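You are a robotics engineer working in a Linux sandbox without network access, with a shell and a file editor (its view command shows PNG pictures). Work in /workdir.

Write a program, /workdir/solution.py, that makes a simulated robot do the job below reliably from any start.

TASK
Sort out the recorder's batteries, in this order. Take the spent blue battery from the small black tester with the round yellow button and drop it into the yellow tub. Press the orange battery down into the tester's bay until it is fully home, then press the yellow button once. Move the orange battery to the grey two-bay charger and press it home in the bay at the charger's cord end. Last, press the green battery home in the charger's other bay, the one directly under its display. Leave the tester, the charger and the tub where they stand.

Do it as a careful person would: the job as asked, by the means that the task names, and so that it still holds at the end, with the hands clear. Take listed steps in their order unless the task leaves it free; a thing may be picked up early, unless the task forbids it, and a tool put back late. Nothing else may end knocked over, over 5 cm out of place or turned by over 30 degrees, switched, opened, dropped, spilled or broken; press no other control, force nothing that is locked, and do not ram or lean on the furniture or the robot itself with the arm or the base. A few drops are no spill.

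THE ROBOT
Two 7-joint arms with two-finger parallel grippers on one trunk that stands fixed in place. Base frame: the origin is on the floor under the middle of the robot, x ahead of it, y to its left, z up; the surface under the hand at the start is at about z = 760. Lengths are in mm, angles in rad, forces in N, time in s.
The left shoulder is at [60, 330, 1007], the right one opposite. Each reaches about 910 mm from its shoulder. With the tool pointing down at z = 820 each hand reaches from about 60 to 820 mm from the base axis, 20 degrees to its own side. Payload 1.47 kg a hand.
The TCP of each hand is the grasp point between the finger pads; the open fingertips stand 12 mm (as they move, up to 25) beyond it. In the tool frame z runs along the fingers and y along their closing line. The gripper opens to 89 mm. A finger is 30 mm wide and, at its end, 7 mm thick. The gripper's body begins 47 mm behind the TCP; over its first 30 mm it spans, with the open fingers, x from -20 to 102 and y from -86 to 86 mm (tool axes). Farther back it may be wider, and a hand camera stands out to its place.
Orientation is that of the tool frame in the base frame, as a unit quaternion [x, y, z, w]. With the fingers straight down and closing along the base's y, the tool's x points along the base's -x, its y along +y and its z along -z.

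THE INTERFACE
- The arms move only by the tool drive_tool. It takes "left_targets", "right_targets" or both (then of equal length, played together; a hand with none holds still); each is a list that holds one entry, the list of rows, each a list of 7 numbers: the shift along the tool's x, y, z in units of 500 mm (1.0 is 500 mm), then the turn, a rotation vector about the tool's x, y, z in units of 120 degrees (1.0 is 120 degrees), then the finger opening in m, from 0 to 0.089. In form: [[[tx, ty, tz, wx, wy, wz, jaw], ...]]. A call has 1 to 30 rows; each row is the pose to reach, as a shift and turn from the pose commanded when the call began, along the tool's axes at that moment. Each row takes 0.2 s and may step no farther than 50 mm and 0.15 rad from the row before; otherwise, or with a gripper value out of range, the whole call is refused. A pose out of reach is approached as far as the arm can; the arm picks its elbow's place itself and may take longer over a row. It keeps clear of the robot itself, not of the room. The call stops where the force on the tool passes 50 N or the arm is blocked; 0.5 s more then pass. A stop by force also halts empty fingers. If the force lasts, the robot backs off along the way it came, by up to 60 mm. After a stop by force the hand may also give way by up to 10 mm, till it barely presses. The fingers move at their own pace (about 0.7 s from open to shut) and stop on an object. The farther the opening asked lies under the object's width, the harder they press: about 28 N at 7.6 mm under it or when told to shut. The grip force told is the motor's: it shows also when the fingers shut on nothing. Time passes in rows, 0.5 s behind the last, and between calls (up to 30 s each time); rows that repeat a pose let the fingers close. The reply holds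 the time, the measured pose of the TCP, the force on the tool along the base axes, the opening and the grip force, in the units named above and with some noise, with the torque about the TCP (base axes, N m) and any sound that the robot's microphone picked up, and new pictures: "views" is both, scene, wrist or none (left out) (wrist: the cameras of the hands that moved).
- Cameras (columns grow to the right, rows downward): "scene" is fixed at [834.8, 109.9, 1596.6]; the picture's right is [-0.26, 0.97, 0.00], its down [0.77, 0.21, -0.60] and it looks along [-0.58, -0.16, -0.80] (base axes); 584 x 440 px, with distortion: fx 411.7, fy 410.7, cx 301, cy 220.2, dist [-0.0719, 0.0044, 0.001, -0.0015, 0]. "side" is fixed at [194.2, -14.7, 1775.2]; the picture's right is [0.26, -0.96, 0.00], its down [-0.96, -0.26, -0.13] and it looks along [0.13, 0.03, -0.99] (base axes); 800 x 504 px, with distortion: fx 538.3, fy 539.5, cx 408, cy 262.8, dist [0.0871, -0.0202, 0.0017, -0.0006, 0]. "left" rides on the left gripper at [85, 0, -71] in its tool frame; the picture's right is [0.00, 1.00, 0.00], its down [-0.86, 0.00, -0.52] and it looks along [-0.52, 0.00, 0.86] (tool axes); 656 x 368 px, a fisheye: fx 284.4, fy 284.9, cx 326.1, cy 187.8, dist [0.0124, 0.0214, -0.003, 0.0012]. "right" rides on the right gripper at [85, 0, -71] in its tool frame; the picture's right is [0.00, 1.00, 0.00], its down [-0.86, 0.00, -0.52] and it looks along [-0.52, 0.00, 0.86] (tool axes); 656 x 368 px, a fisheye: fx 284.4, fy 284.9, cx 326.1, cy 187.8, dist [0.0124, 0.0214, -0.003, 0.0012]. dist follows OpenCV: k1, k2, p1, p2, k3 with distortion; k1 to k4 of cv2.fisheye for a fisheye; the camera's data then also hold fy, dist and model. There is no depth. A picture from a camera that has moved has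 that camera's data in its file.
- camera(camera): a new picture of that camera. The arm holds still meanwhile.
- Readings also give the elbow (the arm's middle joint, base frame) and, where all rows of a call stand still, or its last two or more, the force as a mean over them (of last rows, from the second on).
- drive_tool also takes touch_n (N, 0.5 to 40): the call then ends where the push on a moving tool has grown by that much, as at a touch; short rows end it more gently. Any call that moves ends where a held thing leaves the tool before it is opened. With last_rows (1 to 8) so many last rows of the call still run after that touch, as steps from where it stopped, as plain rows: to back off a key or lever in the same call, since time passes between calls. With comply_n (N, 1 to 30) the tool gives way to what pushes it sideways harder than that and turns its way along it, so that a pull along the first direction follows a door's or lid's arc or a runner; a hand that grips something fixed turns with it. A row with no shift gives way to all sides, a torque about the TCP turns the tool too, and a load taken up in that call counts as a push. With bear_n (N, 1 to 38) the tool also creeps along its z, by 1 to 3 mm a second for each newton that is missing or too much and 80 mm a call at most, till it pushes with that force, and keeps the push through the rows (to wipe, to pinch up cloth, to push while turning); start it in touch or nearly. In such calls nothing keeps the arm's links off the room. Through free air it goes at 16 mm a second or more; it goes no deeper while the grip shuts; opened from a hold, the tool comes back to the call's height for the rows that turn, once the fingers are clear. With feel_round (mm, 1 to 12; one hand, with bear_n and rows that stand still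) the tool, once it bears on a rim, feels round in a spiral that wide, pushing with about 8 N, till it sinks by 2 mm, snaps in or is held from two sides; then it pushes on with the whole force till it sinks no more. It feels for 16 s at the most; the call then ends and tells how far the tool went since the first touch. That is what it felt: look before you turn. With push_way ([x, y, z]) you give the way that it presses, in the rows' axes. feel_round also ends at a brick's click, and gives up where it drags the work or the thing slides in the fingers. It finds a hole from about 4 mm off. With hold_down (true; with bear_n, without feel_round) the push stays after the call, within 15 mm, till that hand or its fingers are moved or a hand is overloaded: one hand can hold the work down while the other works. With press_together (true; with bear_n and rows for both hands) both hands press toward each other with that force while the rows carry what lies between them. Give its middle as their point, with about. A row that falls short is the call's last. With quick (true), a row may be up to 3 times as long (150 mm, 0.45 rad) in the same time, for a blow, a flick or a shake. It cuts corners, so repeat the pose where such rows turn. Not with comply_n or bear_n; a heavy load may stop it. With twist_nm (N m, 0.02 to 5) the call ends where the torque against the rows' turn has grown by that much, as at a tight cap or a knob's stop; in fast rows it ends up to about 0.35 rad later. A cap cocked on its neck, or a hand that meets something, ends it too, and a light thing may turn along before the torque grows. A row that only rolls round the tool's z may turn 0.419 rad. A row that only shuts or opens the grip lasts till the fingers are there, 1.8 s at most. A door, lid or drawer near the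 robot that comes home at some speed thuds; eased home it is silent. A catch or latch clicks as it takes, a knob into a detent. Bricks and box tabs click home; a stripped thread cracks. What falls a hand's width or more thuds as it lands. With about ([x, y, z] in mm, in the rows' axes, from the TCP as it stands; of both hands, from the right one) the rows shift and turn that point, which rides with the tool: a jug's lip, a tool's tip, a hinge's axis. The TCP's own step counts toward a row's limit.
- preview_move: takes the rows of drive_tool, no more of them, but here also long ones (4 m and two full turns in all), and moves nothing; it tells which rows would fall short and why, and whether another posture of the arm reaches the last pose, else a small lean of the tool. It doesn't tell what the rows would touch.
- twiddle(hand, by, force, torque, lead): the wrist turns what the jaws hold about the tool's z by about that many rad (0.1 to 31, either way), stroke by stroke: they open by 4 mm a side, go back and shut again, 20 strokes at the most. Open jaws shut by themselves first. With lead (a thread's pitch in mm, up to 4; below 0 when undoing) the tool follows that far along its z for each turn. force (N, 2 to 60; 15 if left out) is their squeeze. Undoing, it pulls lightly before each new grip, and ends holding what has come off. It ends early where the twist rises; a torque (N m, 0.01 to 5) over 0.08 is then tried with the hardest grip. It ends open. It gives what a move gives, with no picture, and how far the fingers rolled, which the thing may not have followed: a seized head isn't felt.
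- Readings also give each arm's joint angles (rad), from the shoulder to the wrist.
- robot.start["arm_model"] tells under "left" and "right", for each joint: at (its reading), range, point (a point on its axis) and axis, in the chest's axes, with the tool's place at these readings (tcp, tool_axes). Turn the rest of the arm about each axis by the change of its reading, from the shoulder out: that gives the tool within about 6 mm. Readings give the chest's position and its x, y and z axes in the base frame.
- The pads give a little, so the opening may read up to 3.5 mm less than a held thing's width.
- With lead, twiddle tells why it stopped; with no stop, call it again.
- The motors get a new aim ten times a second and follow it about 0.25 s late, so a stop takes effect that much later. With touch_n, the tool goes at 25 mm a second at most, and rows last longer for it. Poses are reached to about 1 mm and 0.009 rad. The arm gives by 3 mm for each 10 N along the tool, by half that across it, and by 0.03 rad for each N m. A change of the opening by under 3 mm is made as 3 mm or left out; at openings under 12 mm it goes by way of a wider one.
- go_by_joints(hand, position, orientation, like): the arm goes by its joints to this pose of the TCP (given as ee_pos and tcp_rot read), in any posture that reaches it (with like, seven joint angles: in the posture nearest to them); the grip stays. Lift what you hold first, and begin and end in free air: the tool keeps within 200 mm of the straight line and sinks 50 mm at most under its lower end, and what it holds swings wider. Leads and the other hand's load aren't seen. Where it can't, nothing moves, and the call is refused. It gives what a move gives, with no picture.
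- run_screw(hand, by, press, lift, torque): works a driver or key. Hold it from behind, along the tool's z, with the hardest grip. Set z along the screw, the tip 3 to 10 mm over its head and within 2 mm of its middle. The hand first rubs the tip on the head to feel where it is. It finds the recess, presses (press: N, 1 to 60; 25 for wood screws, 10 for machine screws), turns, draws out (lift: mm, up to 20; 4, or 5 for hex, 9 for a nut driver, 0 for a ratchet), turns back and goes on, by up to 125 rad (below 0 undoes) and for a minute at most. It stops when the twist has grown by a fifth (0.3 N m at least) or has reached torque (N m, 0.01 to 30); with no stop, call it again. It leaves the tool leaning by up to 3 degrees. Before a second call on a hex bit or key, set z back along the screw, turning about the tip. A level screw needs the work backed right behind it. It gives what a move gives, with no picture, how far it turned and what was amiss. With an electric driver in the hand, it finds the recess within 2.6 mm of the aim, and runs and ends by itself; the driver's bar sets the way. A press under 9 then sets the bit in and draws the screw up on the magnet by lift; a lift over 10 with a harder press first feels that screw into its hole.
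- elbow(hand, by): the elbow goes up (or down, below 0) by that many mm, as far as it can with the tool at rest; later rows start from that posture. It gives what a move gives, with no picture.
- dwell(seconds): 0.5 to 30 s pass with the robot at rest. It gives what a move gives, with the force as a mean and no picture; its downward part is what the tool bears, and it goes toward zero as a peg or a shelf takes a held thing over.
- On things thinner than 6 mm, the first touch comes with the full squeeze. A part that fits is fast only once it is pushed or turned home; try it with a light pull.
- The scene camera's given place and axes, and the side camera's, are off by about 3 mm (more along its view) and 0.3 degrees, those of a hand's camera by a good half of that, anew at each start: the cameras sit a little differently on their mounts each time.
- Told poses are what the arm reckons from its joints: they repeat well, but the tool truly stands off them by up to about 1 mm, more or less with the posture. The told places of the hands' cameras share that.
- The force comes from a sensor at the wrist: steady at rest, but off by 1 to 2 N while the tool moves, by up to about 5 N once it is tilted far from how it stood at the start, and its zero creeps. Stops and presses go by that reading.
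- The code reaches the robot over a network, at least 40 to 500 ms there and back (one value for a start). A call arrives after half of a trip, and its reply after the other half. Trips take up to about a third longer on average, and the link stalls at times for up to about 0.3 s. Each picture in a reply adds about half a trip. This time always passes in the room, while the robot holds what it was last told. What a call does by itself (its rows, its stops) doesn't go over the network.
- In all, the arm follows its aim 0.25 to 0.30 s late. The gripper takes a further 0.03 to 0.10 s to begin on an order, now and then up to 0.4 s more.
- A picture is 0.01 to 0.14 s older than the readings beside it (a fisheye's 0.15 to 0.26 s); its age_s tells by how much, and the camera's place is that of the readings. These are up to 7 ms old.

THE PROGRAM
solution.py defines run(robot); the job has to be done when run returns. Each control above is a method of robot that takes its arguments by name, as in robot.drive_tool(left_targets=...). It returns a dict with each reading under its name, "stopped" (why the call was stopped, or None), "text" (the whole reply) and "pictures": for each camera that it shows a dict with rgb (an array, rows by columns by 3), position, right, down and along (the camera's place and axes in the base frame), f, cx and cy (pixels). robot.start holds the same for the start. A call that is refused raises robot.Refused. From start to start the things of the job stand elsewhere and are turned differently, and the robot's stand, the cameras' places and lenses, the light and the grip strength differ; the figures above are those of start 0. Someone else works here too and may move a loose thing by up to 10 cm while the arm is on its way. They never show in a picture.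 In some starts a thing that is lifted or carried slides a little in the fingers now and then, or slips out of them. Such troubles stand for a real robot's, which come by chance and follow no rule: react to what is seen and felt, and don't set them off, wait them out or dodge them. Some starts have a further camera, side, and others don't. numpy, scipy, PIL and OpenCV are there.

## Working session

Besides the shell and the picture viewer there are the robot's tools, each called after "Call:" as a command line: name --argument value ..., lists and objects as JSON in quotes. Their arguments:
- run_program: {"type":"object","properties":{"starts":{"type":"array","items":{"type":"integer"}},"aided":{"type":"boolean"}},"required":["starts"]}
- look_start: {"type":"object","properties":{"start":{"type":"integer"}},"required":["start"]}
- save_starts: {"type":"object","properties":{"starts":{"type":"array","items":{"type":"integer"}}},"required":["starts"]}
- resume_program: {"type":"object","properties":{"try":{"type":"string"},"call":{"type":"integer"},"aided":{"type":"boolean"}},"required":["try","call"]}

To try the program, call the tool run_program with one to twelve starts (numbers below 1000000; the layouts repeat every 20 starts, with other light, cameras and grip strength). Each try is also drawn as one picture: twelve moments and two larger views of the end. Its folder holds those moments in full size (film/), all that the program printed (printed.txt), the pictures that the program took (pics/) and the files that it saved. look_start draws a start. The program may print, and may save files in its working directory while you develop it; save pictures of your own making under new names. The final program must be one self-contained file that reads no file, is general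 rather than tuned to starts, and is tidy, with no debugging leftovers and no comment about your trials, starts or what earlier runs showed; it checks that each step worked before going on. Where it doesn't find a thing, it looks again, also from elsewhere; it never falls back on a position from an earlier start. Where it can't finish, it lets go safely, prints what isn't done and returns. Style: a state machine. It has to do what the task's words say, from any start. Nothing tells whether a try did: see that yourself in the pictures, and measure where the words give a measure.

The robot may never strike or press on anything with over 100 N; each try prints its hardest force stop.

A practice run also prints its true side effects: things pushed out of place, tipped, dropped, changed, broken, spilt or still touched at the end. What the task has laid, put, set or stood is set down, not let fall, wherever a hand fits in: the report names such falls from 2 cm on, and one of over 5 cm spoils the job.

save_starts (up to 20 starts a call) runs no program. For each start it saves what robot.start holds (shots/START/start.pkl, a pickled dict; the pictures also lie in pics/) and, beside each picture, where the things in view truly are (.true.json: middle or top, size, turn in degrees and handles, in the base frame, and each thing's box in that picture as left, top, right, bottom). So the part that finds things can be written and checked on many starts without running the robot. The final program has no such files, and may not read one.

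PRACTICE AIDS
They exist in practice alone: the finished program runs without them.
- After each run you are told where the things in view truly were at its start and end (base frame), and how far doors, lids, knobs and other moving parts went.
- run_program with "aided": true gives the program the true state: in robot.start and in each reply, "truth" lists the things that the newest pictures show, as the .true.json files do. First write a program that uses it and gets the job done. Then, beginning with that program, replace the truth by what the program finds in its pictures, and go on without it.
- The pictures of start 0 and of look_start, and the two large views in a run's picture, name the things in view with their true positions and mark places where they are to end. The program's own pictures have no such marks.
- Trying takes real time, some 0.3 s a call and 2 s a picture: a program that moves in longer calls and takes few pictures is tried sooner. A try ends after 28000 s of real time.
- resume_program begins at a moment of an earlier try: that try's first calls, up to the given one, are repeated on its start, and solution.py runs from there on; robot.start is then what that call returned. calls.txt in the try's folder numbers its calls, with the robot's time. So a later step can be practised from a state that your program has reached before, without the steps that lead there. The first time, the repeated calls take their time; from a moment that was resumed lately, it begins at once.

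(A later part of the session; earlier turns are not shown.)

```bash
cd /workdir && cat src/e_plan.py
```

```text
# ---------------------------------------------------------------- keeping clear

class Hold(namedtuple('Hold', 'offset turn width')):
    """How a cell sits in the fingers: its middle in tool axes, its yaw less the heading."""

    @property
    def squeeze(self):
        """The opening to ask for: a full grip, but no farther, as the tips sink when they close."""
        return self.width - 11 if self.width > 25 else 0.0

    def stance(self, pose, lean=0.0):
        """The stance that has the cell at this pose."""
        stance = Stance(pose[:3], pose[3] - self.turn, lean)
        return stance.shifted(-stance.axes @ self.offset)

    def pose(self, stance):
        return np.r_[stance.placed(self.offset), stance.heading + self.turn, 0.0]


Grip = namedtuple('Grip', 'cost stance hold opening resting direct')
FINGER = ((0, 7), (10, 8.5), (20, 10), (30, 12), (41, 17.5), (50, 24), (61, 34), (77, 42))
BODY = np.array([*product(range(-20, 105, 15), (-35, 0, 35), [-47]),
                 *product((-40, 40), (-55, 0, 55), [-80])])


def finger_points(opening, margin=0.0, profile=FINGER):
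    """Points on both fingers, in tool axes."""
    return np.array([(x, sign * (opening / 2 + share * (thickness + margin)), fingertip(opening) - rise)
                     for (rise, thickness), x, sign, share
                     in product(profile, np.linspace(-15 - margin, 15 + margin, 4), (-1, 1), (0.2, 1))])


def bare_wood(view):
    red, green, blue = np.moveaxis(cv2.blur(view.rgb, (3, 3)) + 8, -1, 0)
    wood = (red > 1.31 * green) & (red > green + 10) & (green < 2.6 * blue + 0.6 * (red - green))
    return cv2.erode(wood.astype(np.float32), np.ones((3, 3)))


class Table:
    """Where the job's things are, and which room the latest pictures show to be empty."""

    def __init__(self):
        self.poses, self.clearings = {}, []

    def spot(self, thing, view, centre, half=110.0):
        """Look for a thing at and round a pose, and note where it is if it is there."""
        for seen in sightings(thing, view, centre, half, [centre]):
            if seen.score >= thing.sure[0] and seen.support >= thing.sure[1]:
                self.poses[thing] = seen.pose
                return True
        return False

    def settle(self, cell, pose):
        """Note a cell as level with its lower end, or with the table or a bay if it lies there."""
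        z = pose[2] - cell.length / 2 * abs(np.sin(pose[4]))
        z = z - 1 if z > TABLE + cell.radius + 4 else TABLE + cell.radius
        for device in (TESTER, CHARGER):
            for bay in device.bays:
                seat = device.seat(self.poses[device], bay)
                if np.linalg.norm(pose[:2] - seat[:2]) < 4 and abs(np.sin(pose[3] - seat[3])) < 0.12:
                    z = seat[2]
        self.poses[cell] = np.r_[pose[:2], z, pose[3], 0.0]

    def note(self, view):
        """Take in what a picture shows of the bare table and of the things that stand on it."""
        self.clearings.append((view, bare_wood(view)))
        for thing in (TUB, TESTER, CHARGER):
            if thing in self.poses and view.grain(self.poses[thing][:3]) < 1.2:
                self.spot(thing, view, self.poses[thing])

    def top(self, points, margin, cell):
        """The height of the known things under these points, apart from one cell."""
        top = np.full(len(points), TABLE)
        for thing, pose in self.poses.items():
            if thing is not cell:
                u, v, _ = ((points - pose[:3]) @ axes_of(pose)).T
                top = np.maximum(top, thing.top(pose, u, v, margin))
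        return top

    def crowding(self, stance, opening, cell):
        """How far the hand reaches into known things, and how much unseen room it takes.

        A point is surely in empty room if some picture shows bare wood behind it.
        """
        clash = 0.0
        for part, gap in ((finger_points(opening), 0.0), (BODY, 6.0)):
            points = stance.placed(part)
            clash += np.maximum(self.top(points, 2.5, cell) + gap - points[:, 2], 0).sum()
        points = stance.placed(np.vstack([finger_points(opening, 3.0), BODY]))
        top, empty = self.top(points, 6.0, cell), np.zeros(len(points))
        for view, wood in self.clearings:
            empty = np.fmax(empty, view.sample(points[None], wood)[0])
        unseen = (1 - empty) * np.clip((TABLE + 95 - points[:, 2]) / 60, 0, 1) * (top < TABLE + 1)
        return clash, 1.2 * unseen.sum() + 0.6 * np.sum(top > points[:, 2])

    def low_way(self, path, opening, cell):
        """The path again, at heights that just clear what stands along it."""
        def clearing_height(stance):
            for z in np.arange(LOW, CLEAR - 15, 15):
                clash, doubt = self.crowding(stance.at_height(z - 12), opening + 14, cell)
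                if clash < 3 and doubt < 8:
                    return z
            return CLEAR - 10

        heights = np.array([clearing_height(stance) for stance in path])
        heights[-1] = max(heights[-1], path[-1].position[2])
        rows = np.arange(len(path))
        heights = (heights - 15 * np.maximum(np.abs(rows[:, None] - rows) - 1, 0)).max(1)
        return [stance.at_height(z) for stance, z in zip(path, heights)]

    def grips(self, cell):
        """Ways to take a cell, by its ends or by its sides, with what speaks against each."""
        pose, ends, sides = self.poses[cell], Cell.length, 2 * Cell.radius
        options = [(ends, *rest) for rest in product(
            (np.pi / 2, -np.pi / 2), (0, 0.2, -0.2, 0.4, -0.4, 0.6), (0, 6, -6, 11, -11), (62, 57))]
        options += [(sides, *rest) for rest in product((0, np.pi), [0], (0, 10, -10), (32, 22))]
        for width, turn, lean, slide, opening in options:
            wanted, slack = (1.7, 5.7) if width == ends else (4.0, 3.0)
            hold = Hold(np.array([slide, 0, fingertip(width) - wanted]), turn, width)
            stance = hold.stance(pose, lean)
            tips = stance.placed(np.vstack([finger_points(jaw, profile=FINGER[:1])
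                                            for jaw in (opening, width)]))
            lack = (self.top(tips, 2.5, cell) + 0.3 - tips[:, 2]).max() / np.cos(lean)
            back = np.clip(lack, 0, 9)
            stance, hold = stance.backed(back), hold._replace(offset=hold.offset + back * UP)
            clash, doubt = self.crowding(stance, opening, cell)
            cost = (20 * clash + doubt + 2 * back + 30 * max(0.0, back - slack)
                    + 8 * abs(lean) + 0.3 * abs(slide) + 2 * (opening < width + 9) + 3 * (turn < 0))
            yield Grip(cost, stance, hold, opening, lack > -1, width == ends and abs(slide) < 7)

    def suits(self, hold, cell, hand, seat):
        """Whether a hold brings the cell to this seat, its fingers off the cell in the next bay."""
        stance = hold.stance(seat)
        return hand.reaches(stance) and all(
            np.linalg.norm(stance.position[:2] - pose[:2]) > 19 for thing, pose in self.poses.items()
            if isinstance(thing, Cell) and thing is not cell)

    def best_grip(self, cell, hand, seat, barred):
        """The best grip in reach. One that cannot bring the cell to `seat` costs a regrip."""
        best = None
        for grip in sorted(self.grips(cell), key=lambda grip: grip.cost):
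            if best and best.cost <= grip.cost:
                break
            direct = seat is None or grip.direct and self.suits(grip.hold, cell, hand, seat)
            cost = grip.cost + 30 * (not direct) + 25 * sum(
                abs(wrap(grip.stance.heading - stance.heading)) < 0.5
                and abs(grip.stance.lean - stance.lean) < 0.3 for stance in barred)
            if (not best or cost < best.cost) and all(
                    hand.reaches(grip.stance.backed(back)) for back in (0, 120)):
                best = grip._replace(cost=cost, direct=direct)
        if not best:
            raise OutOfReach(f'the {cell.name} is out of reach')
        return best

    def free_place(self, cell, hand, toward):
        """A bare place to lay the held cell, turned so that it is easy to take by its ends."""
        places = []
        for x, y in product(np.arange(380, 681, 20), np.arange(-300, 301, 20)):
            point = np.array([x, y, TABLE + Cell.radius])
            yaw = hand.bearing(point) + hand.hold.turn - wrap(hand.hold.turn - np.pi / 2) / 2
            pose = np.r_[point, yaw, 0]
            regrip = Hold(fingertip(Cell.length) * UP, np.pi / 2, Cell.length).stance(pose)
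            cost = (np.linalg.norm(point[:2] - hand.position[:2]) + np.linalg.norm(point[:2] - toward[:2])) / 80
            for stance, opening in ((hand.hold.stance(pose), 10), (regrip, 45), (regrip, 85)):
                clash, doubt = self.crowding(stance.backed(2), opening, cell)
                cost += 20 * clash + doubt
            places.append((cost, pose))
        for _, pose in sorted(places, key=lambda place: place[0]):
            if hand.reaches(hand.hold.stance(pose)):
                return pose
        raise OutOfReach('there is no free place in reach')
```

```bash
cd /workdir && cat src/f_job.py
```

```text
# ---------------------------------------------------------------- the job

State = Enum('State', 'STRAIGHTEN SURVEY CALIBRATE BEGIN_STEP FIND_CELL AIM GRASP SET_ASIDE DROP '
                      'CHECK_TUB INSERT PRESS_HOME PRESS_KEY FINAL_CHECK RECOVER GIVE_UP DONE')
Step = namedtuple('Step', 'cell goal bay words')
STEPS = (Step(BLUE, TUB, None, 'drop the blue battery into the tub'),
         Step(ORANGE, TESTER, 'bay', 'press the orange battery home in the tester'),
         Step(None, TESTER, None, 'press the yellow button once'),
         Step(ORANGE, CHARGER, 'cord bay', 'press the orange battery home at the cord end'),
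         Step(GREEN, CHARGER, 'display bay', 'press the green battery home under the display'))
LOOKOUTS = [np.array([x, y, TABLE]) for x, y in product((380, 660), (-300, 0, 300))]
BAY_SHIFTS = (0, 0.9, -0.9, 0.3, -0.3, 1.6, -1.6, 0, 2.4, -2.4)
MOST_VISITS = 16


class Job:
    """The state machine. Each state is a method that returns the next state."""

    def __init__(self, robot):
        self.robot, self.table = robot, Table()
        self.hands = [Hand(robot, 'right'), Hand(robot, 'left')]
        self.hand = self.hands[0]
        self.first_views = [View(picture) for picture in robot.start['pictures'].values()]
        self.todo, self.visits = list(STEPS), Counter()
        self.view = self.grip = None
        self.barred, self.dropped = [], False
        self.aims = self.insertions = self.presses = self.clicks_before = self.rechecks = 0

    def run(self):
        state = State.STRAIGHTEN
        while state is not State.DONE:
            self.visits[state] += 1
            if self.visits[state] > MOST_VISITS:
                state = State.GIVE_UP
            try:
                state = getattr(self, state.name.lower())()
            except (Trouble, self.robot.Refused) as trouble:
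                print(f'{state.name}: {trouble}')
                if isinstance(trouble, Slipped):
                    self.table.poses[self.step.cell] = np.r_[self.hand.position[:2], TABLE + 8, 0, 0]
                if isinstance(trouble, Lost) and self.visits[State.RECOVER] > 2:
                    state = State.GIVE_UP
                elif isinstance(trouble, OutOfReach) and state is not State.STRAIGHTEN:
                    state = State.STRAIGHTEN
                else:
                    state = State.RECOVER

    @property
    def step(self):
        return self.todo[0]

    @property
    def clicks(self):
        return sum(hand.clicks for hand in self.hands)

    def seat(self, step):
        return step.goal.seat(self.table.poses[step.goal], step.bay) if step.bay else None

    def is_in_bay(self, step):
        pose, seat = self.table.poses[step.cell], self.seat(step)
        return np.linalg.norm(pose[:2] - seat[:2]) < 4 and abs(wrap(pose[3] - seat[3])) < 0.12

    def step_done(self):
        self.todo.pop(0)
        self.visits.clear()
        return State.BEGIN_STEP

    # ------------------------------------------------------------ looking and moving

    def use(self, hand):
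        for other in self.hands:
            if other is not hand:
                other.park()
        self.hand = hand

    def use_nearest(self, *points):
        if not self.hand.hold:
            self.use(min(self.hands, key=lambda hand: max(map(hand.distance, points))
                         - 40 * (hand is self.hand)))

    def look_over(self, point, z=CLEAR, lean=0.25):
        self.hand.travel(self.hand.easiest(lambda heading: looking_at(point, z, heading, lean)))
        self.view = self.hand.look()
        return self.view

    def fixed_views(self):
        return [View(self.robot.camera(camera=name)['pictures'][name])
                for name in ('scene', 'side') if name in self.robot.start['pictures']]

    def outlooks(self, near):
        """Fresh pictures of the whole table, in batches, beginning near a point."""
        for point in [near] + sorted(LOOKOUTS, key=lambda point: np.linalg.norm(point - near)):
            try:
                self.use_nearest(point)
                yield [self.look_over(point, 990, 0.45)]
            except OutOfReach:
                pass
            if point is near:
                self.hand.park()
                yield self.fixed_views()

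    def hints(self, thing):
        """Places where a thing may be: where it was last seen, then where pictures suggest."""
        def suggested(views):
            found = [seen for view in views for seen in sightings(thing, view, MIDDLE, 450)]
            found.sort(key=lambda seen: -seen.score * seen.support)
            places = []
            for seen in found:
                if seen.score * seen.support > 0.3 and all(
                        np.linalg.norm(seen.pose[:2] - place[:2]) > 60 for place in places):
                    places.append(seen.pose)
            return places

        near = self.table.poses.get(thing)
        hints = suggested(self.first_views)[:1] if near is None else [near]
        yield from hints
        for views in self.outlooks(np.r_[hints[0][:2], TABLE] if hints else MIDDLE):
            yield from suggested(views)[:2]

    def locate(self, thing, *partners):
        """Find a thing from close above, with the hand that also suits these other places."""
        for hint in self.hints(thing):
            try:
                self.use_nearest(hint, *partners)
                if self.table.spot(thing, self.look_over(hint), hint):
                    return self.table.poses[thing]
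            except OutOfReach:
                pass
        raise Lost(f'the {thing.name} is not to be seen')

    def carry(self, goal):
        """Carry the held cell over a stance, no higher than the things on the way ask for."""
        hand = self.hand
        hand.rise(LOW)
        way = self.table.low_way(hand.line(goal, 15), hand.width, self.step.cell)
        if way[0].position[2] > hand.position[2] + 15:
            hand.rise(way[0].position[2])
        elif way[0].position[2] < hand.position[2] - 15:
            hand.move(hand.stance.at_height(way[0].position[2]), 20)
        hand.follow([stance.at_height(low.position[2])
                     for stance, low in zip(hand.line(goal, 15, len(way)), way)])

    def sees_goal(self):
        """Look at the step's goal. Tells whether it stands where it was believed to."""
        goal = self.step.goal
        believed, self.view = self.table.poses[goal], self.hand.look()
        if not self.table.spot(goal, self.view, believed):
            self.locate(goal)
        moved = self.table.poses[goal] - believed
        return np.linalg.norm(moved[:2]) < 12 and (goal is TUB or abs(wrap(moved[3])) < 0.2)

    def measure_hold(self):
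        """Note where the cell truly sits in the fingers, in case it has slid.

        The picture only shows a shift across its line of sight; a large one counts as downward.
        """
        hand, cell, taken = self.hand, self.step.cell, self.grip.hold
        expected = taken.pose(hand.stance)
        slope = (CAMERA - taken.offset)[0] / (CAMERA - taken.offset)[2]
        best = 0.55
        for sunk in (0, 3, -3, 6, 9):
            found = fit(cell, [self.view], expected - np.r_[0, 0, sunk, 0, 0],
                        (1.0, 1.5, 3, 0.03, 0.03), (4, 2.5, 1.5))
            x, y, z = hand.stance.axes.T @ (found.pose - expected)[:3]
            across = x - z * slope
            merit = found.support * min(1, likeness(cell, self.view, found.pose)) - 0.03 * abs(across)
            if merit > best:
                best, x = merit, np.clip(0.6 * across, -2.0, 1.2)
                hand.hold = taken._replace(offset=taken.offset + [x, y, (x - across) / slope])

    def lay_down(self):
        """Set the held cell down on a bare part of the table."""
        hand, cell = self.hand, self.step.cell
        pose = self.table.free_place(cell, hand, self.table.poses[self.step.goal])
        stance = hand.hold.stance(pose)
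        self.carry(stance)
        hand.feel(stance.backed(-3), 3.0, 14)
        self.table.poses[cell] = pose
        hand.release(hand.width + 10)
        hand.rise(CLEAR)

    # ------------------------------------------------------------ the states

    def straighten(self):
        for hand in sorted(self.hands, key=lambda hand: hand is not self.hand):
            hand.straighten()
        return State.RECOVER if self.table.poses else State.SURVEY

    def survey(self):
        for thing in (CHARGER, TESTER, TUB):
            if thing not in self.table.poses:
                self.locate(thing)
        self.table.poses[BLUE] = TESTER.seat(self.table.poses[TESTER], 'bay')
        return State.CALIBRATE

    def calibrate(self):
        """Find how a hand's camera sits on its mount, by looking at the charger from all round."""
        waiting = [hand for hand in self.hands if hand.mount is None]
        if not waiting:
            return State.BEGIN_STEP
        self.use(self.hand if self.hand in waiting else waiting[0])
        hand, pose, views, points = self.hand, self.table.poses[CHARGER], [], []
        for turn, z, lean in ((-1.6, 870, 0.1), (0, 930, 0.25), (1.6, 870, 0.1), (0, 870, 0)):
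            turn += 0.25 * np.sin(2 * self.visits[State.CALIBRATE])
            stance = looking_at(pose, z, hand.bearing(pose) + turn, lean)
            if hand.reaches(stance):
                hand.travel(stance)
                view = hand.look()
                if self.table.spot(CHARGER, view, pose, 30):
                    views.append(view)
                    points.append(self.table.poses[CHARGER][:3])
        if len(views) >= 3:
            mount, disagreement = mount_from(views, points, TABLE + CHARGER.height)
            if disagreement < 0.9 + 0.1 * self.visits[State.CALIBRATE]:
                hand.mount = mount
                return State.CALIBRATE
        self.locate(CHARGER)
        return State.CALIBRATE

    def begin_step(self):
        if not self.todo:
            return State.FINAL_CHECK
        self.barred = []
        return State.FIND_CELL if self.step.cell else State.PRESS_KEY

    def find_cell(self):
        step, table = self.step, self.table
        try:
            pose = self.locate(step.cell, table.poses[step.goal])
        except Lost:
            if step.goal is TUB and self.dropped:
                return self.step_done()
            raise
        table.clearings, self.aims = [], 0
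        table.note(self.view)
        table.settle(step.cell, pose)
        for other in (BLUE, ORANGE, GREEN):
            if other is not step.cell and table.spot(other, self.view, pose):
                table.settle(other, table.poses[other])
        if step.goal is TUB and np.linalg.norm(pose[:2] - table.poses[TUB][:2]) < 35:
            return self.step_done()
        return State.PRESS_HOME if step.bay and self.is_in_bay(step) else State.AIM

    def aim(self):
        """Choose a grip, go over it and look again, till the choice stands."""
        hand, cell, table = self.hand, self.step.cell, self.table
        if not self.aims:
            for view in self.fixed_views():
                table.note(view)
        self.grip = table.best_grip(cell, hand, self.seat(self.step), self.barred)
        ready = self.grip.stance.backed(110)
        if self.aims and (self.aims > 2 or np.abs(ready.axes - hand.axes).max() < 0.08):
            return State.GRASP
        self.aims += 1
        hand.travel(ready)
        believed, view = table.poses[cell], hand.look()
        table.note(view)
        found = fit(cell, [self.view, view], believed, (5, 5, 6, 0.15, 0.05), (5, 2.5, 1.5))
        if found.support >= 0.7 and likeness(cell, view, found.pose) >= 0.2:
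            table.settle(cell, found.pose)
        elif table.spot(cell, view, believed, 30):
            table.settle(cell, table.poses[cell])
        elif found.support < 0.4 or likeness(cell, view, found.pose) < 0.2:
            return State.FIND_CELL
        self.visits[State.AIM] -= 1
        return State.AIM

    def grasp(self):
        hand, grip = self.hand, self.grip
        if grip.cost > 200:
            self.barred.append(grip.stance)
            raise Trouble(f'there is no room for the fingers at the {self.step.cell.name}')
        hand.jaw = grip.opening
        hand.travel(grip.stance.backed(110))
        hand.feel(grip.stance.backed(-4 if grip.resting else 0), 4.0, 14)
        short = (grip.stance.position - hand.position) @ grip.stance.axes[:, 2]
        if short > 2.5:
            self.barred.append(grip.stance)
            raise Trouble('something is in the way of the fingers')
        hand.grip(grip.hold.squeeze)
        if not -4.5 < hand.width - grip.hold.width < 2:
            hand.grip(grip.opening)
            raise Trouble(f'the fingers missed the {self.step.cell.name}')
        short = (grip.stance.position - hand.position) @ grip.stance.axes[:, 2]
        hand.hold = grip.hold._replace(offset=grip.hold.offset + short * UP)
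        self.grip, self.insertions = grip._replace(hold=hand.hold), 0
        hand.rise(LOW)
        return self.delivery()

    def delivery(self):
        if self.step.goal is TUB:
            return State.DROP
        return State.INSERT if self.grip.direct else State.SET_ASIDE

    def set_aside(self):
        self.lay_down()
        self.barred = []
        return State.FIND_CELL

    def drop(self):
        hand = self.hand
        over = hand.easiest(lambda heading: Stance(np.r_[self.table.poses[TUB][:2], CLEAR], heading, 0))
        self.carry(over)
        if not self.sees_goal():
            return State.DROP
        over = over._replace(position=np.r_[self.table.poses[TUB][:2], 885])
        hand.move(over)
        if hand.feel(over.at_height(840), 3.0, 3) and hand.position[2] > 850:
            raise Trouble('the battery does not go into the tub')
        hand.release(hand.width + 5)
        self.dropped, self.table.poses[BLUE] = True, np.r_[over.position[:2], TABLE + 11, 0, 0]
        hand.grip(30)
        hand.rise(CLEAR)
        return State.CHECK_TUB

    def check_tub(self):
        pose = self.locate(TUB)
        return self.step_done() if TUB.shows_blue(self.view, pose) else State.FIND_CELL

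    def insert(self):
        """Lower the cell into its bay, trying a little farther along it where it meets the rim."""
        hand, step = self.hand, self.step
        heading = hand.hold.stance(self.seat(step)).heading
        lookout = Stance(self.table.poses[step.goal][:3] + 65 * UP, heading, 0)
        lookout = lookout.shifted(-35 * lookout.axes[:, 0])
        askew = hand.width > Cell.length + 0.7 and self.visits[State.SET_ASIDE] < 2
        if askew or self.insertions >= 2 or not hand.reaches(lookout, 0.15):
            return State.SET_ASIDE
        self.carry(lookout)
        if hand.position[2] > lookout.position[2] + 3:
            hand.feel(lookout, 5.0, 3)
        if not self.sees_goal():
            return State.INSERT
        self.measure_hold()
        self.insertions += 1
        seat = self.seat(step)
        on_rim = hand.hold.stance(seat).backed(Cell.radius + Device.recess)
        sunk_in = on_rim.position[2] - 2.8 - max(0.0, hand.hold.offset[2] - self.grip.hold.offset[2])
        hand.move(on_rim.at_height(hand.position[2]), 20)
        for shift in BAY_SHIFTS:
            trial = on_rim.shifted(shift * axes_of(seat)[:, 0])
            if hand.feel(trial.backed(4), 4.0, 3):
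                raise Trouble('something is in the way over the bay')
            hand.move(trial.backed(3.5))
            hand.feel(trial.backed(-10), 2.5, 13.5)
            if hand.position[2] < sunk_in:
                self.table.poses[step.cell] = seat
                hand.release(hand.width + 6)
                hand.rise(CLEAR)
                return State.FIND_CELL
            hand.move(trial.backed(5))
        return State.INSERT

    def press_home(self):
        """Press on the cell with shut fingers; their height then tells whether it is home."""
        hand, seat = self.hand, self.seat(self.step)
        home = Stance(seat[:3] + (Cell.radius + fingertip(0)) * UP, seat[3] - np.pi / 2, 0)
        hand.jaw = 0
        hand.travel(home.backed(30))
        hand.move(home.backed(9))
        force = 18.0 if self.visits[State.PRESS_HOME] < 3 else 32.0
        hand.feel(home.backed(-24), force, 33)
        proud = hand.position[2] - home.position[2]
        hand.rise(CLEAR)
        if proud < -3.3:
            raise Trouble(f'the {self.step.cell.name} is not in its bay')
        return self.step_done() if proud < 2.8 else State.AIM

    def press_key(self):
        """Press the button a millimetre at a time till it clicks, as a harder push makes it bounce.

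        It is pressed again only if there was neither a click nor a reading on the display.
        """
        pose = self.locate(TESTER)
        if self.presses and (self.clicks > self.clicks_before or TESTER.shows_reading(self.view, pose)):
            return self.step_done()
        if self.presses == 3:
            return State.GIVE_UP
        key = np.r_[placed(pose, (*TESTER.key, 0))[:2], TABLE + TESTER.height + fingertip(0)]
        hand, down = self.hand, Stance(key, pose[3] - np.pi / 2, 0)
        hand.jaw = 0
        hand.travel(down.backed(30))
        hand.move(down.backed(12))
        hand.move(down.backed(4))
        self.presses, self.clicks_before = self.presses + 1, self.clicks
        for _ in range(16):
            if self.clicks == self.clicks_before:
                hand.nudge(1)
        hand.nudge(1, -12, -24)
        return self.step_done() if self.clicks > self.clicks_before else State.PRESS_KEY

    def final_check(self):
        """See that both cells still lie in the charger, and take the hands away."""
        self.look_over(self.table.poses[CHARGER])
        self.table.note(self.view)
        for step in STEPS[-2:]:
            if not self.table.spot(step.cell, self.view, self.seat(step), 30) or not self.is_in_bay(step):
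                self.todo.append(step)
        if self.todo:
            self.rechecks += 1
            return State.BEGIN_STEP if self.rechecks < 3 else State.GIVE_UP
        for hand in self.hands:
            hand.park()
        print('The job is done.' if self.clicks <= 1 else
              f'The batteries are in place, but the button clicked {self.clicks} times.')
        return State.DONE

    def recover(self):
        self.hand.rise(LOW if self.hand.hold else CLEAR)
        self.hand.wait(1.5)
        if any(hand.mount is None for hand in self.hands):
            return State.SURVEY
        if not self.todo:
            return State.FINAL_CHECK
        if self.hand.hold:
            return self.delivery()
        if self.step.goal is TUB:
            return State.CHECK_TUB
        return State.FIND_CELL if self.step.cell else State.PRESS_KEY

    def give_up(self):
        for step in self.todo:
            print(f'Not done: {step.words}.')
        if self.hand.hold:
            with suppress(Trouble, self.robot.Refused):
                self.lay_down()
        for hand in self.hands:
            with suppress(Trouble, self.robot.Refused):
                hand.park()
        return State.DONE


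def run(robot):
    Job(robot).run()
```

```bash
cd /workdir && cat src/b_vision.py
```

```text
# ---------------------------------------------------------------- geometry

def wrap(angle):
    return (angle + np.pi) % (2 * np.pi) - np.pi


def unit(vector):
    return vector / np.linalg.norm(vector, axis=-1, keepdims=True)


def axes_of(pose):
    return Rotation.from_euler('ZY', [pose[3], -pose[4]]).as_matrix()


def placed(pose, local):
    return pose[:3] + np.asarray(local, float) @ axes_of(pose).T


def patch(u0, u1, v0, v1, pitch=3.0):
    """Points that cover a rectangle of a thing's top face."""
    us = np.linspace(u0, u1, int((u1 - u0) / pitch) + 1)
    vs = np.linspace(v0, v1, int((v1 - v0) / pitch) + 1)
    return np.array([(u, v, 0.0) for u in us for v in vs])


# ---------------------------------------------------------------- pictures

class View:
    """A picture and its camera. `mount` is the camera's error on its mount: shift, turn."""

    def __init__(self, picture, mount=None):
        self.rgb = np.asarray(picture['rgb'], np.float32)
        mount = np.zeros(6) if mount is None else mount
        axes = Rotation.from_matrix([picture['right'], picture['down'], picture['along']])
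        self.position = picture['position'] + mount[:3] @ axes.as_matrix()
        self.axes = (Rotation.from_rotvec(-mount[3:]) * axes).as_matrix()
        self.focal = np.array([picture['f'], picture.get('fy', picture['f'])])
        self.centre = np.array([picture['cx'], picture['cy']])
        self.dist = np.r_[picture.get('dist', []), np.zeros(5)]
        self.fisheye = picture.get('model') == 'fisheye'

    def project(self, points):
        x, y, z = np.moveaxis((points - self.position) @ self.axes.T, -1, 0)
        k, radius = self.dist, np.maximum(np.hypot(x, y), 1e-9)
        angle = np.arctan2(radius, z)
        if self.fisheye:
            a2 = angle ** 2
            scale = angle * (1 + a2 * (k[0] + a2 * (k[1] + a2 * (k[2] + a2 * k[3])))) / radius
            x, y = x * scale, y * scale
        else:
            x, y = x / np.maximum(z, 1.0), y / np.maximum(z, 1.0)
            r2 = x * x + y * y
            scale = 1 + r2 * (k[0] + r2 * (k[1] + r2 * k[4]))
            x, y = (x * scale + 2 * k[2] * x * y + k[3] * (r2 + 2 * x * x),
                    y * scale + 2 * k[3] * x * y + k[2] * (r2 + 2 * y * y))
        pixels = np.stack([x, y], -1) * self.focal + self.centre
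        pixels[angle > (1.1 if self.fisheye else 0.85)] = -100.0
        return pixels

    def sample(self, points, image=None):
        """The colours at these points; NaN where they lie outside the picture."""
        image = self.rgb if image is None else image
        pixels = self.project(points).astype(np.float32).reshape(-1, points.shape[-2], 2)
        values = cv2.remap(image, pixels, None, cv2.INTER_LINEAR,
                           borderMode=cv2.BORDER_CONSTANT, borderValue=(np.nan,) * 4)
        return values.reshape(points.shape[:-1] + image.shape[2:])

    def grain(self, point):
        """The width of a pixel at this point."""
        return np.linalg.norm(point - self.position) / self.focal[0]


# ---------------------------------------------------------------- fitting outlines

Edges = namedtuple('Edges', 'middle along across')


def box_edges(u0, u1, v0, v1, bright=True, w=0.0):
    """Short pieces of a rectangle's outline; `across` points from bright to dark."""
    sign, pieces = (1.0 if bright else -1.0), []
    for low, high, sides, axis in ((u0, u1, (v0, v1), 0), (v0, v1, (u0, u1), 1)):
        count = max(1, round((high - low - 4) / 8))
        half = (high - low - 4) / count / 2
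        for side, outward in zip(sides, (-1.0, 1.0)):
            for at in low + 2 + half * (2 * np.arange(count) + 1):
                piece = np.zeros((3, 3))
                piece[0, [axis, 1 - axis, 2]] = at, side, w
                piece[1, axis], piece[2, 1 - axis] = half, outward * sign
                pieces.append(piece)
    return pieces


def disc_edges(u, v, radius, w, count):
    """Short pieces of a bright disc's outline."""
    angles = np.arange(count) * 2 * np.pi / count
    return [np.array([(u + radius * c, v + radius * s, w), (-1.5 * s, 1.5 * c, 0), (c, s, 0)])
            for c, s in zip(np.cos(angles), np.sin(angles))]


def profiles(view, edges, offsets):
    """The mean colour of each edge piece when it is shifted across by these offsets."""
    spread = np.linspace(-1, 1, 9)[None, :, None, None] * edges.along[:, None, None]
    shift = offsets[None, None, :, None] * edges.across[:, None, None]
    return view.sample(edges.middle[:, None, None] + spread + shift).mean(1)


def slopes(view, edges, offsets, streak=0.0):
    """How fast the colour changes across each edge piece, leaving out bright streaks."""
    step = offsets[1] - offsets[0]
    colours = profiles(view, edges, offsets)
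    colours = np.minimum(colours, grey_opening(colours, (1, int(streak / step) | 1, 1)))
    blur = 0.7 * view.grain(edges.middle[0]) / step
    return gaussian_filter1d(colours, blur, axis=1, order=1, mode='nearest') / step


def peaks(response, offsets, least):
    """Where each row peaks, and whether that peak is strong and lies inside the row."""
    whole = np.isfinite(response).all(1)
    response = np.nan_to_num(response)
    rows, best = np.arange(len(response)), response.argmax(1)
    inner = np.clip(best, 1, len(offsets) - 2)
    left, top, right = (response[rows, inner + k] for k in (-1, 0, 1))
    shift = 0.5 * (left - right) / np.minimum(left - 2 * top + right, -1e-9)
    good = whole & (best == inner) & (top > least)
    return offsets[inner] + np.where(good, shift, 0.0) * (offsets[1] - offsets[0]), good


Fit = namedtuple('Fit', 'pose support')


def fit(thing, views, pose, spread, reaches):
    """Fit a thing's outline to its edges in the views, starting from `pose`.

    `spread` tells how far the pose may stray: along u, v and w, in yaw and in pitch.
    `support` is the share of the outline that is seen where it belongs, in the poorest view;
    the edges along u count as much as those across it, however few these are.
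    """
    prior, nudge = pose, np.array([0.01, 0.01, 0.01, 1e-4, 1e-4])
    stiffness = np.diag(np.array(spread, float) ** -2)
    stiffness[:3, :3] = axes_of(pose) @ stiffness[:3, :3] @ axes_of(pose).T
    for reach in reaches:
        marks, goods = [], []
        for view in views:
            edges = thing.edges(pose, view)
            shift, good = thing.measure(view, edges, max(reach, 2 * view.grain(pose[:3])))
            seen = edges.middle + shift[:, None] * edges.across
            way = view.project(seen + edges.along) - view.project(seen - edges.along) + 1e-9
            local = (edges.middle - pose[:3]) @ axes_of(pose)
            marks.append((view, local, view.project(seen), unit(way[:, ::-1] * [1, -1])))
            goods.append(good)
        good = np.concatenate(goods)

        def misfit(trial):
            return np.concatenate([((view.project(placed(trial, local)) - pixels) * normals).sum(1)
                                   for view, local, pixels, normals in marks])

        for tolerance in (3.0, 1.5, 0.8, 0.5, 0.5):
            error = misfit(pose)
            change = np.stack([misfit(pose + step) - error for step in np.diag(nudge)], 1) / nudge
            weight = good / (1 + (error / tolerance) ** 2) ** 2 / 0.3 ** 2
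            pose = pose - np.linalg.solve(change.T @ (weight[:, None] * change) + stiffness,
                                          change.T @ (weight * error) + stiffness @ (pose - prior))
    close = (good & (np.abs(misfit(pose)) < 0.9)).reshape(len(views), -1)
    lengthwise = np.abs(edges.across @ axes_of(pose)[:, 0]) < 0.7
    support = (close[:, lengthwise].mean(1) + close[:, ~lengthwise].mean(1)) / 2
    return Fit(pose, support.min())


def mount_from(views, points, z):
    """A camera's error on its mount, from where one point at height z seemed in its views.

    Also gives the largest disagreement that is left between the views.
    """
    rows = []
    for view, point in zip(views, points):
        lever = np.cross(view.axes @ (point - view.position), np.eye(3)).T
        rows.append(np.hstack([-view.axes.T, view.axes.T @ lever, np.eye(3, 2)]))
    rows, seemed = np.vstack(rows), (np.array(points) - z * UP).ravel()
    stiffness = np.diag(np.r_[[0.5 / 1.7] * 3, [0.5 / 0.003] * 3, 0, 0] ** 2)
    unknowns = np.linalg.solve(rows.T @ rows + stiffness, rows.T @ seemed)
    return unknowns[:6], np.abs(rows @ unknowns - seemed).max()


# ---------------------------------------------------------------- searching pictures

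class Sighting(namedtuple('Sighting', 'pose score support')):
    @property
    def merit(self):
        return min(self.score, 0.8) / 0.8 * self.support


WHITE = np.array([0.13, 0.2])


def tone(colour):
    """Red against green and yellow against blue, of a logarithmic colour."""
    red, green, blue = np.moveaxis(colour, -1, 0)
    return np.stack([red - green, (red + green) / 2 - blue], -1)


def second_least(values):
    return np.sort(values, axis=0)[1]


def grade(margins):
    """One score for several margins, each of which is 1 when it is plainly met."""
    margins = np.nan_to_num(np.array(margins), nan=-1.0)
    return np.minimum(margins.min(0), 1.0) + 0.1 * np.minimum(margins, 4.0).mean(0)


def pale_spots(plan):
    """Where a plan shows a small, pale, nearly white patch."""
    pale = np.nan_to_num(plan[..., 2], nan=3.0)
    spot = cv2.GaussianBlur(pale, (0, 0), 2) - cv2.GaussianBlur(pale, (0, 0), 14)
    return ((spot > 0.22) & (spot > 0.6 * cv2.dilate(spot, np.ones((7, 7))))
            & (np.linalg.norm(tone(plan) - WHITE, axis=2) < 0.65))


def search(thing, view, z, centre, half):
    """The likeliest poses of a thing at height z, within a square round `centre`."""
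    step, half = 1.5, half + 70
    span = np.arange(-half, half + step, step)
    corner = np.asarray(centre[:2]) - half
    xs, ys = np.meshgrid(centre[0] + span, centre[1] + span, indexing='ij')
    image = thing.plain(view, np.r_[centre[:2], z])
    plan = np.log(view.sample(np.stack([xs, ys, np.full_like(xs, z)], -1), image) + 8)
    steep = np.hypot(xs - view.position[0], ys - view.position[1]) < 1.2 * (view.position[2] - z)
    seeds = corner + 2 * step * np.argwhere((thing.seeds(plan) & steep)[::2, ::2])[:30000]
    if not len(seeds):
        return []
    points = np.vstack(thing.parts)[:, :2] - thing.anchor
    share = np.repeat(np.eye(len(thing.parts), dtype=np.float32),
                      [len(part) for part in thing.parts], 1)
    share /= share.sum(1, keepdims=True)

    def turned(offsets, yaw):
        return offsets @ np.array([[np.cos(yaw), np.sin(yaw)], [-np.sin(yaw), np.cos(yaw)]])

    def best_yaw(anchors, yaws):
        scores = []
        for yaw in yaws:
            at = (anchors - corner + turned(points, yaw)[:, None]) / step
            colours = cv2.remap(plan, at[..., ::-1].astype(np.float32), None, cv2.INTER_LINEAR,
                                borderMode=cv2.BORDER_REPLICATE)
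            scores.append(thing.score(np.tensordot(share, colours, 1)))
        return np.max(scores, 0), yaws[np.argmax(scores, 0)]

    scores, yaws = best_yaw(seeds, np.radians(np.arange(0, thing.symmetry, 10)))
    near, found = np.mgrid[-2:2.1:1, -2:2.1:1].reshape(2, -1).T, []
    while len(found) < 6 and scores.max() > 0.1:
        top = scores.argmax()
        fine, fine_yaws = best_yaw(seeds[top] + near, yaws[top] + np.radians(np.arange(-8, 9, 2)))
        k = fine.argmax()
        middle = seeds[top] + near[k] - turned(np.array(thing.anchor), fine_yaws[k])
        found.append(np.r_[middle, z, wrap(fine_yaws[k]), 0.0])
        scores[np.linalg.norm(seeds - seeds[top], axis=1) < 15] = -1.0
    return found


def likeness(thing, view, pose):
    """How well the picture's colours agree with a thing at this pose; from 1 on, fully."""
    seeming, image = pose - thing.parallax(pose, view), thing.plain(view, pose[:3])
    colours = [np.log(view.sample(placed(seeming, part)[None], image)[0] + 8).mean(0)
               for part in thing.parts]
    return thing.score(np.array(colours)[:, None])[0]


def sightings(thing, view, centre, half, guesses=()):
    """The searched and the guessed poses with their outlines fitted, the best first."""
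    searched = [pose + thing.parallax(pose, view)
                for z in thing.levels for pose in search(thing, view, z, centre, half)]
    found = []
    for pose in [*guesses, *searched]:
        fitted = fit(thing, [view], pose, thing.spread, (4, 2.5, 1.5))
        found.append(Sighting(fitted.pose, likeness(thing, view, fitted.pose), fitted.support))
    return sorted(found, key=lambda seen: -seen.merit)
```

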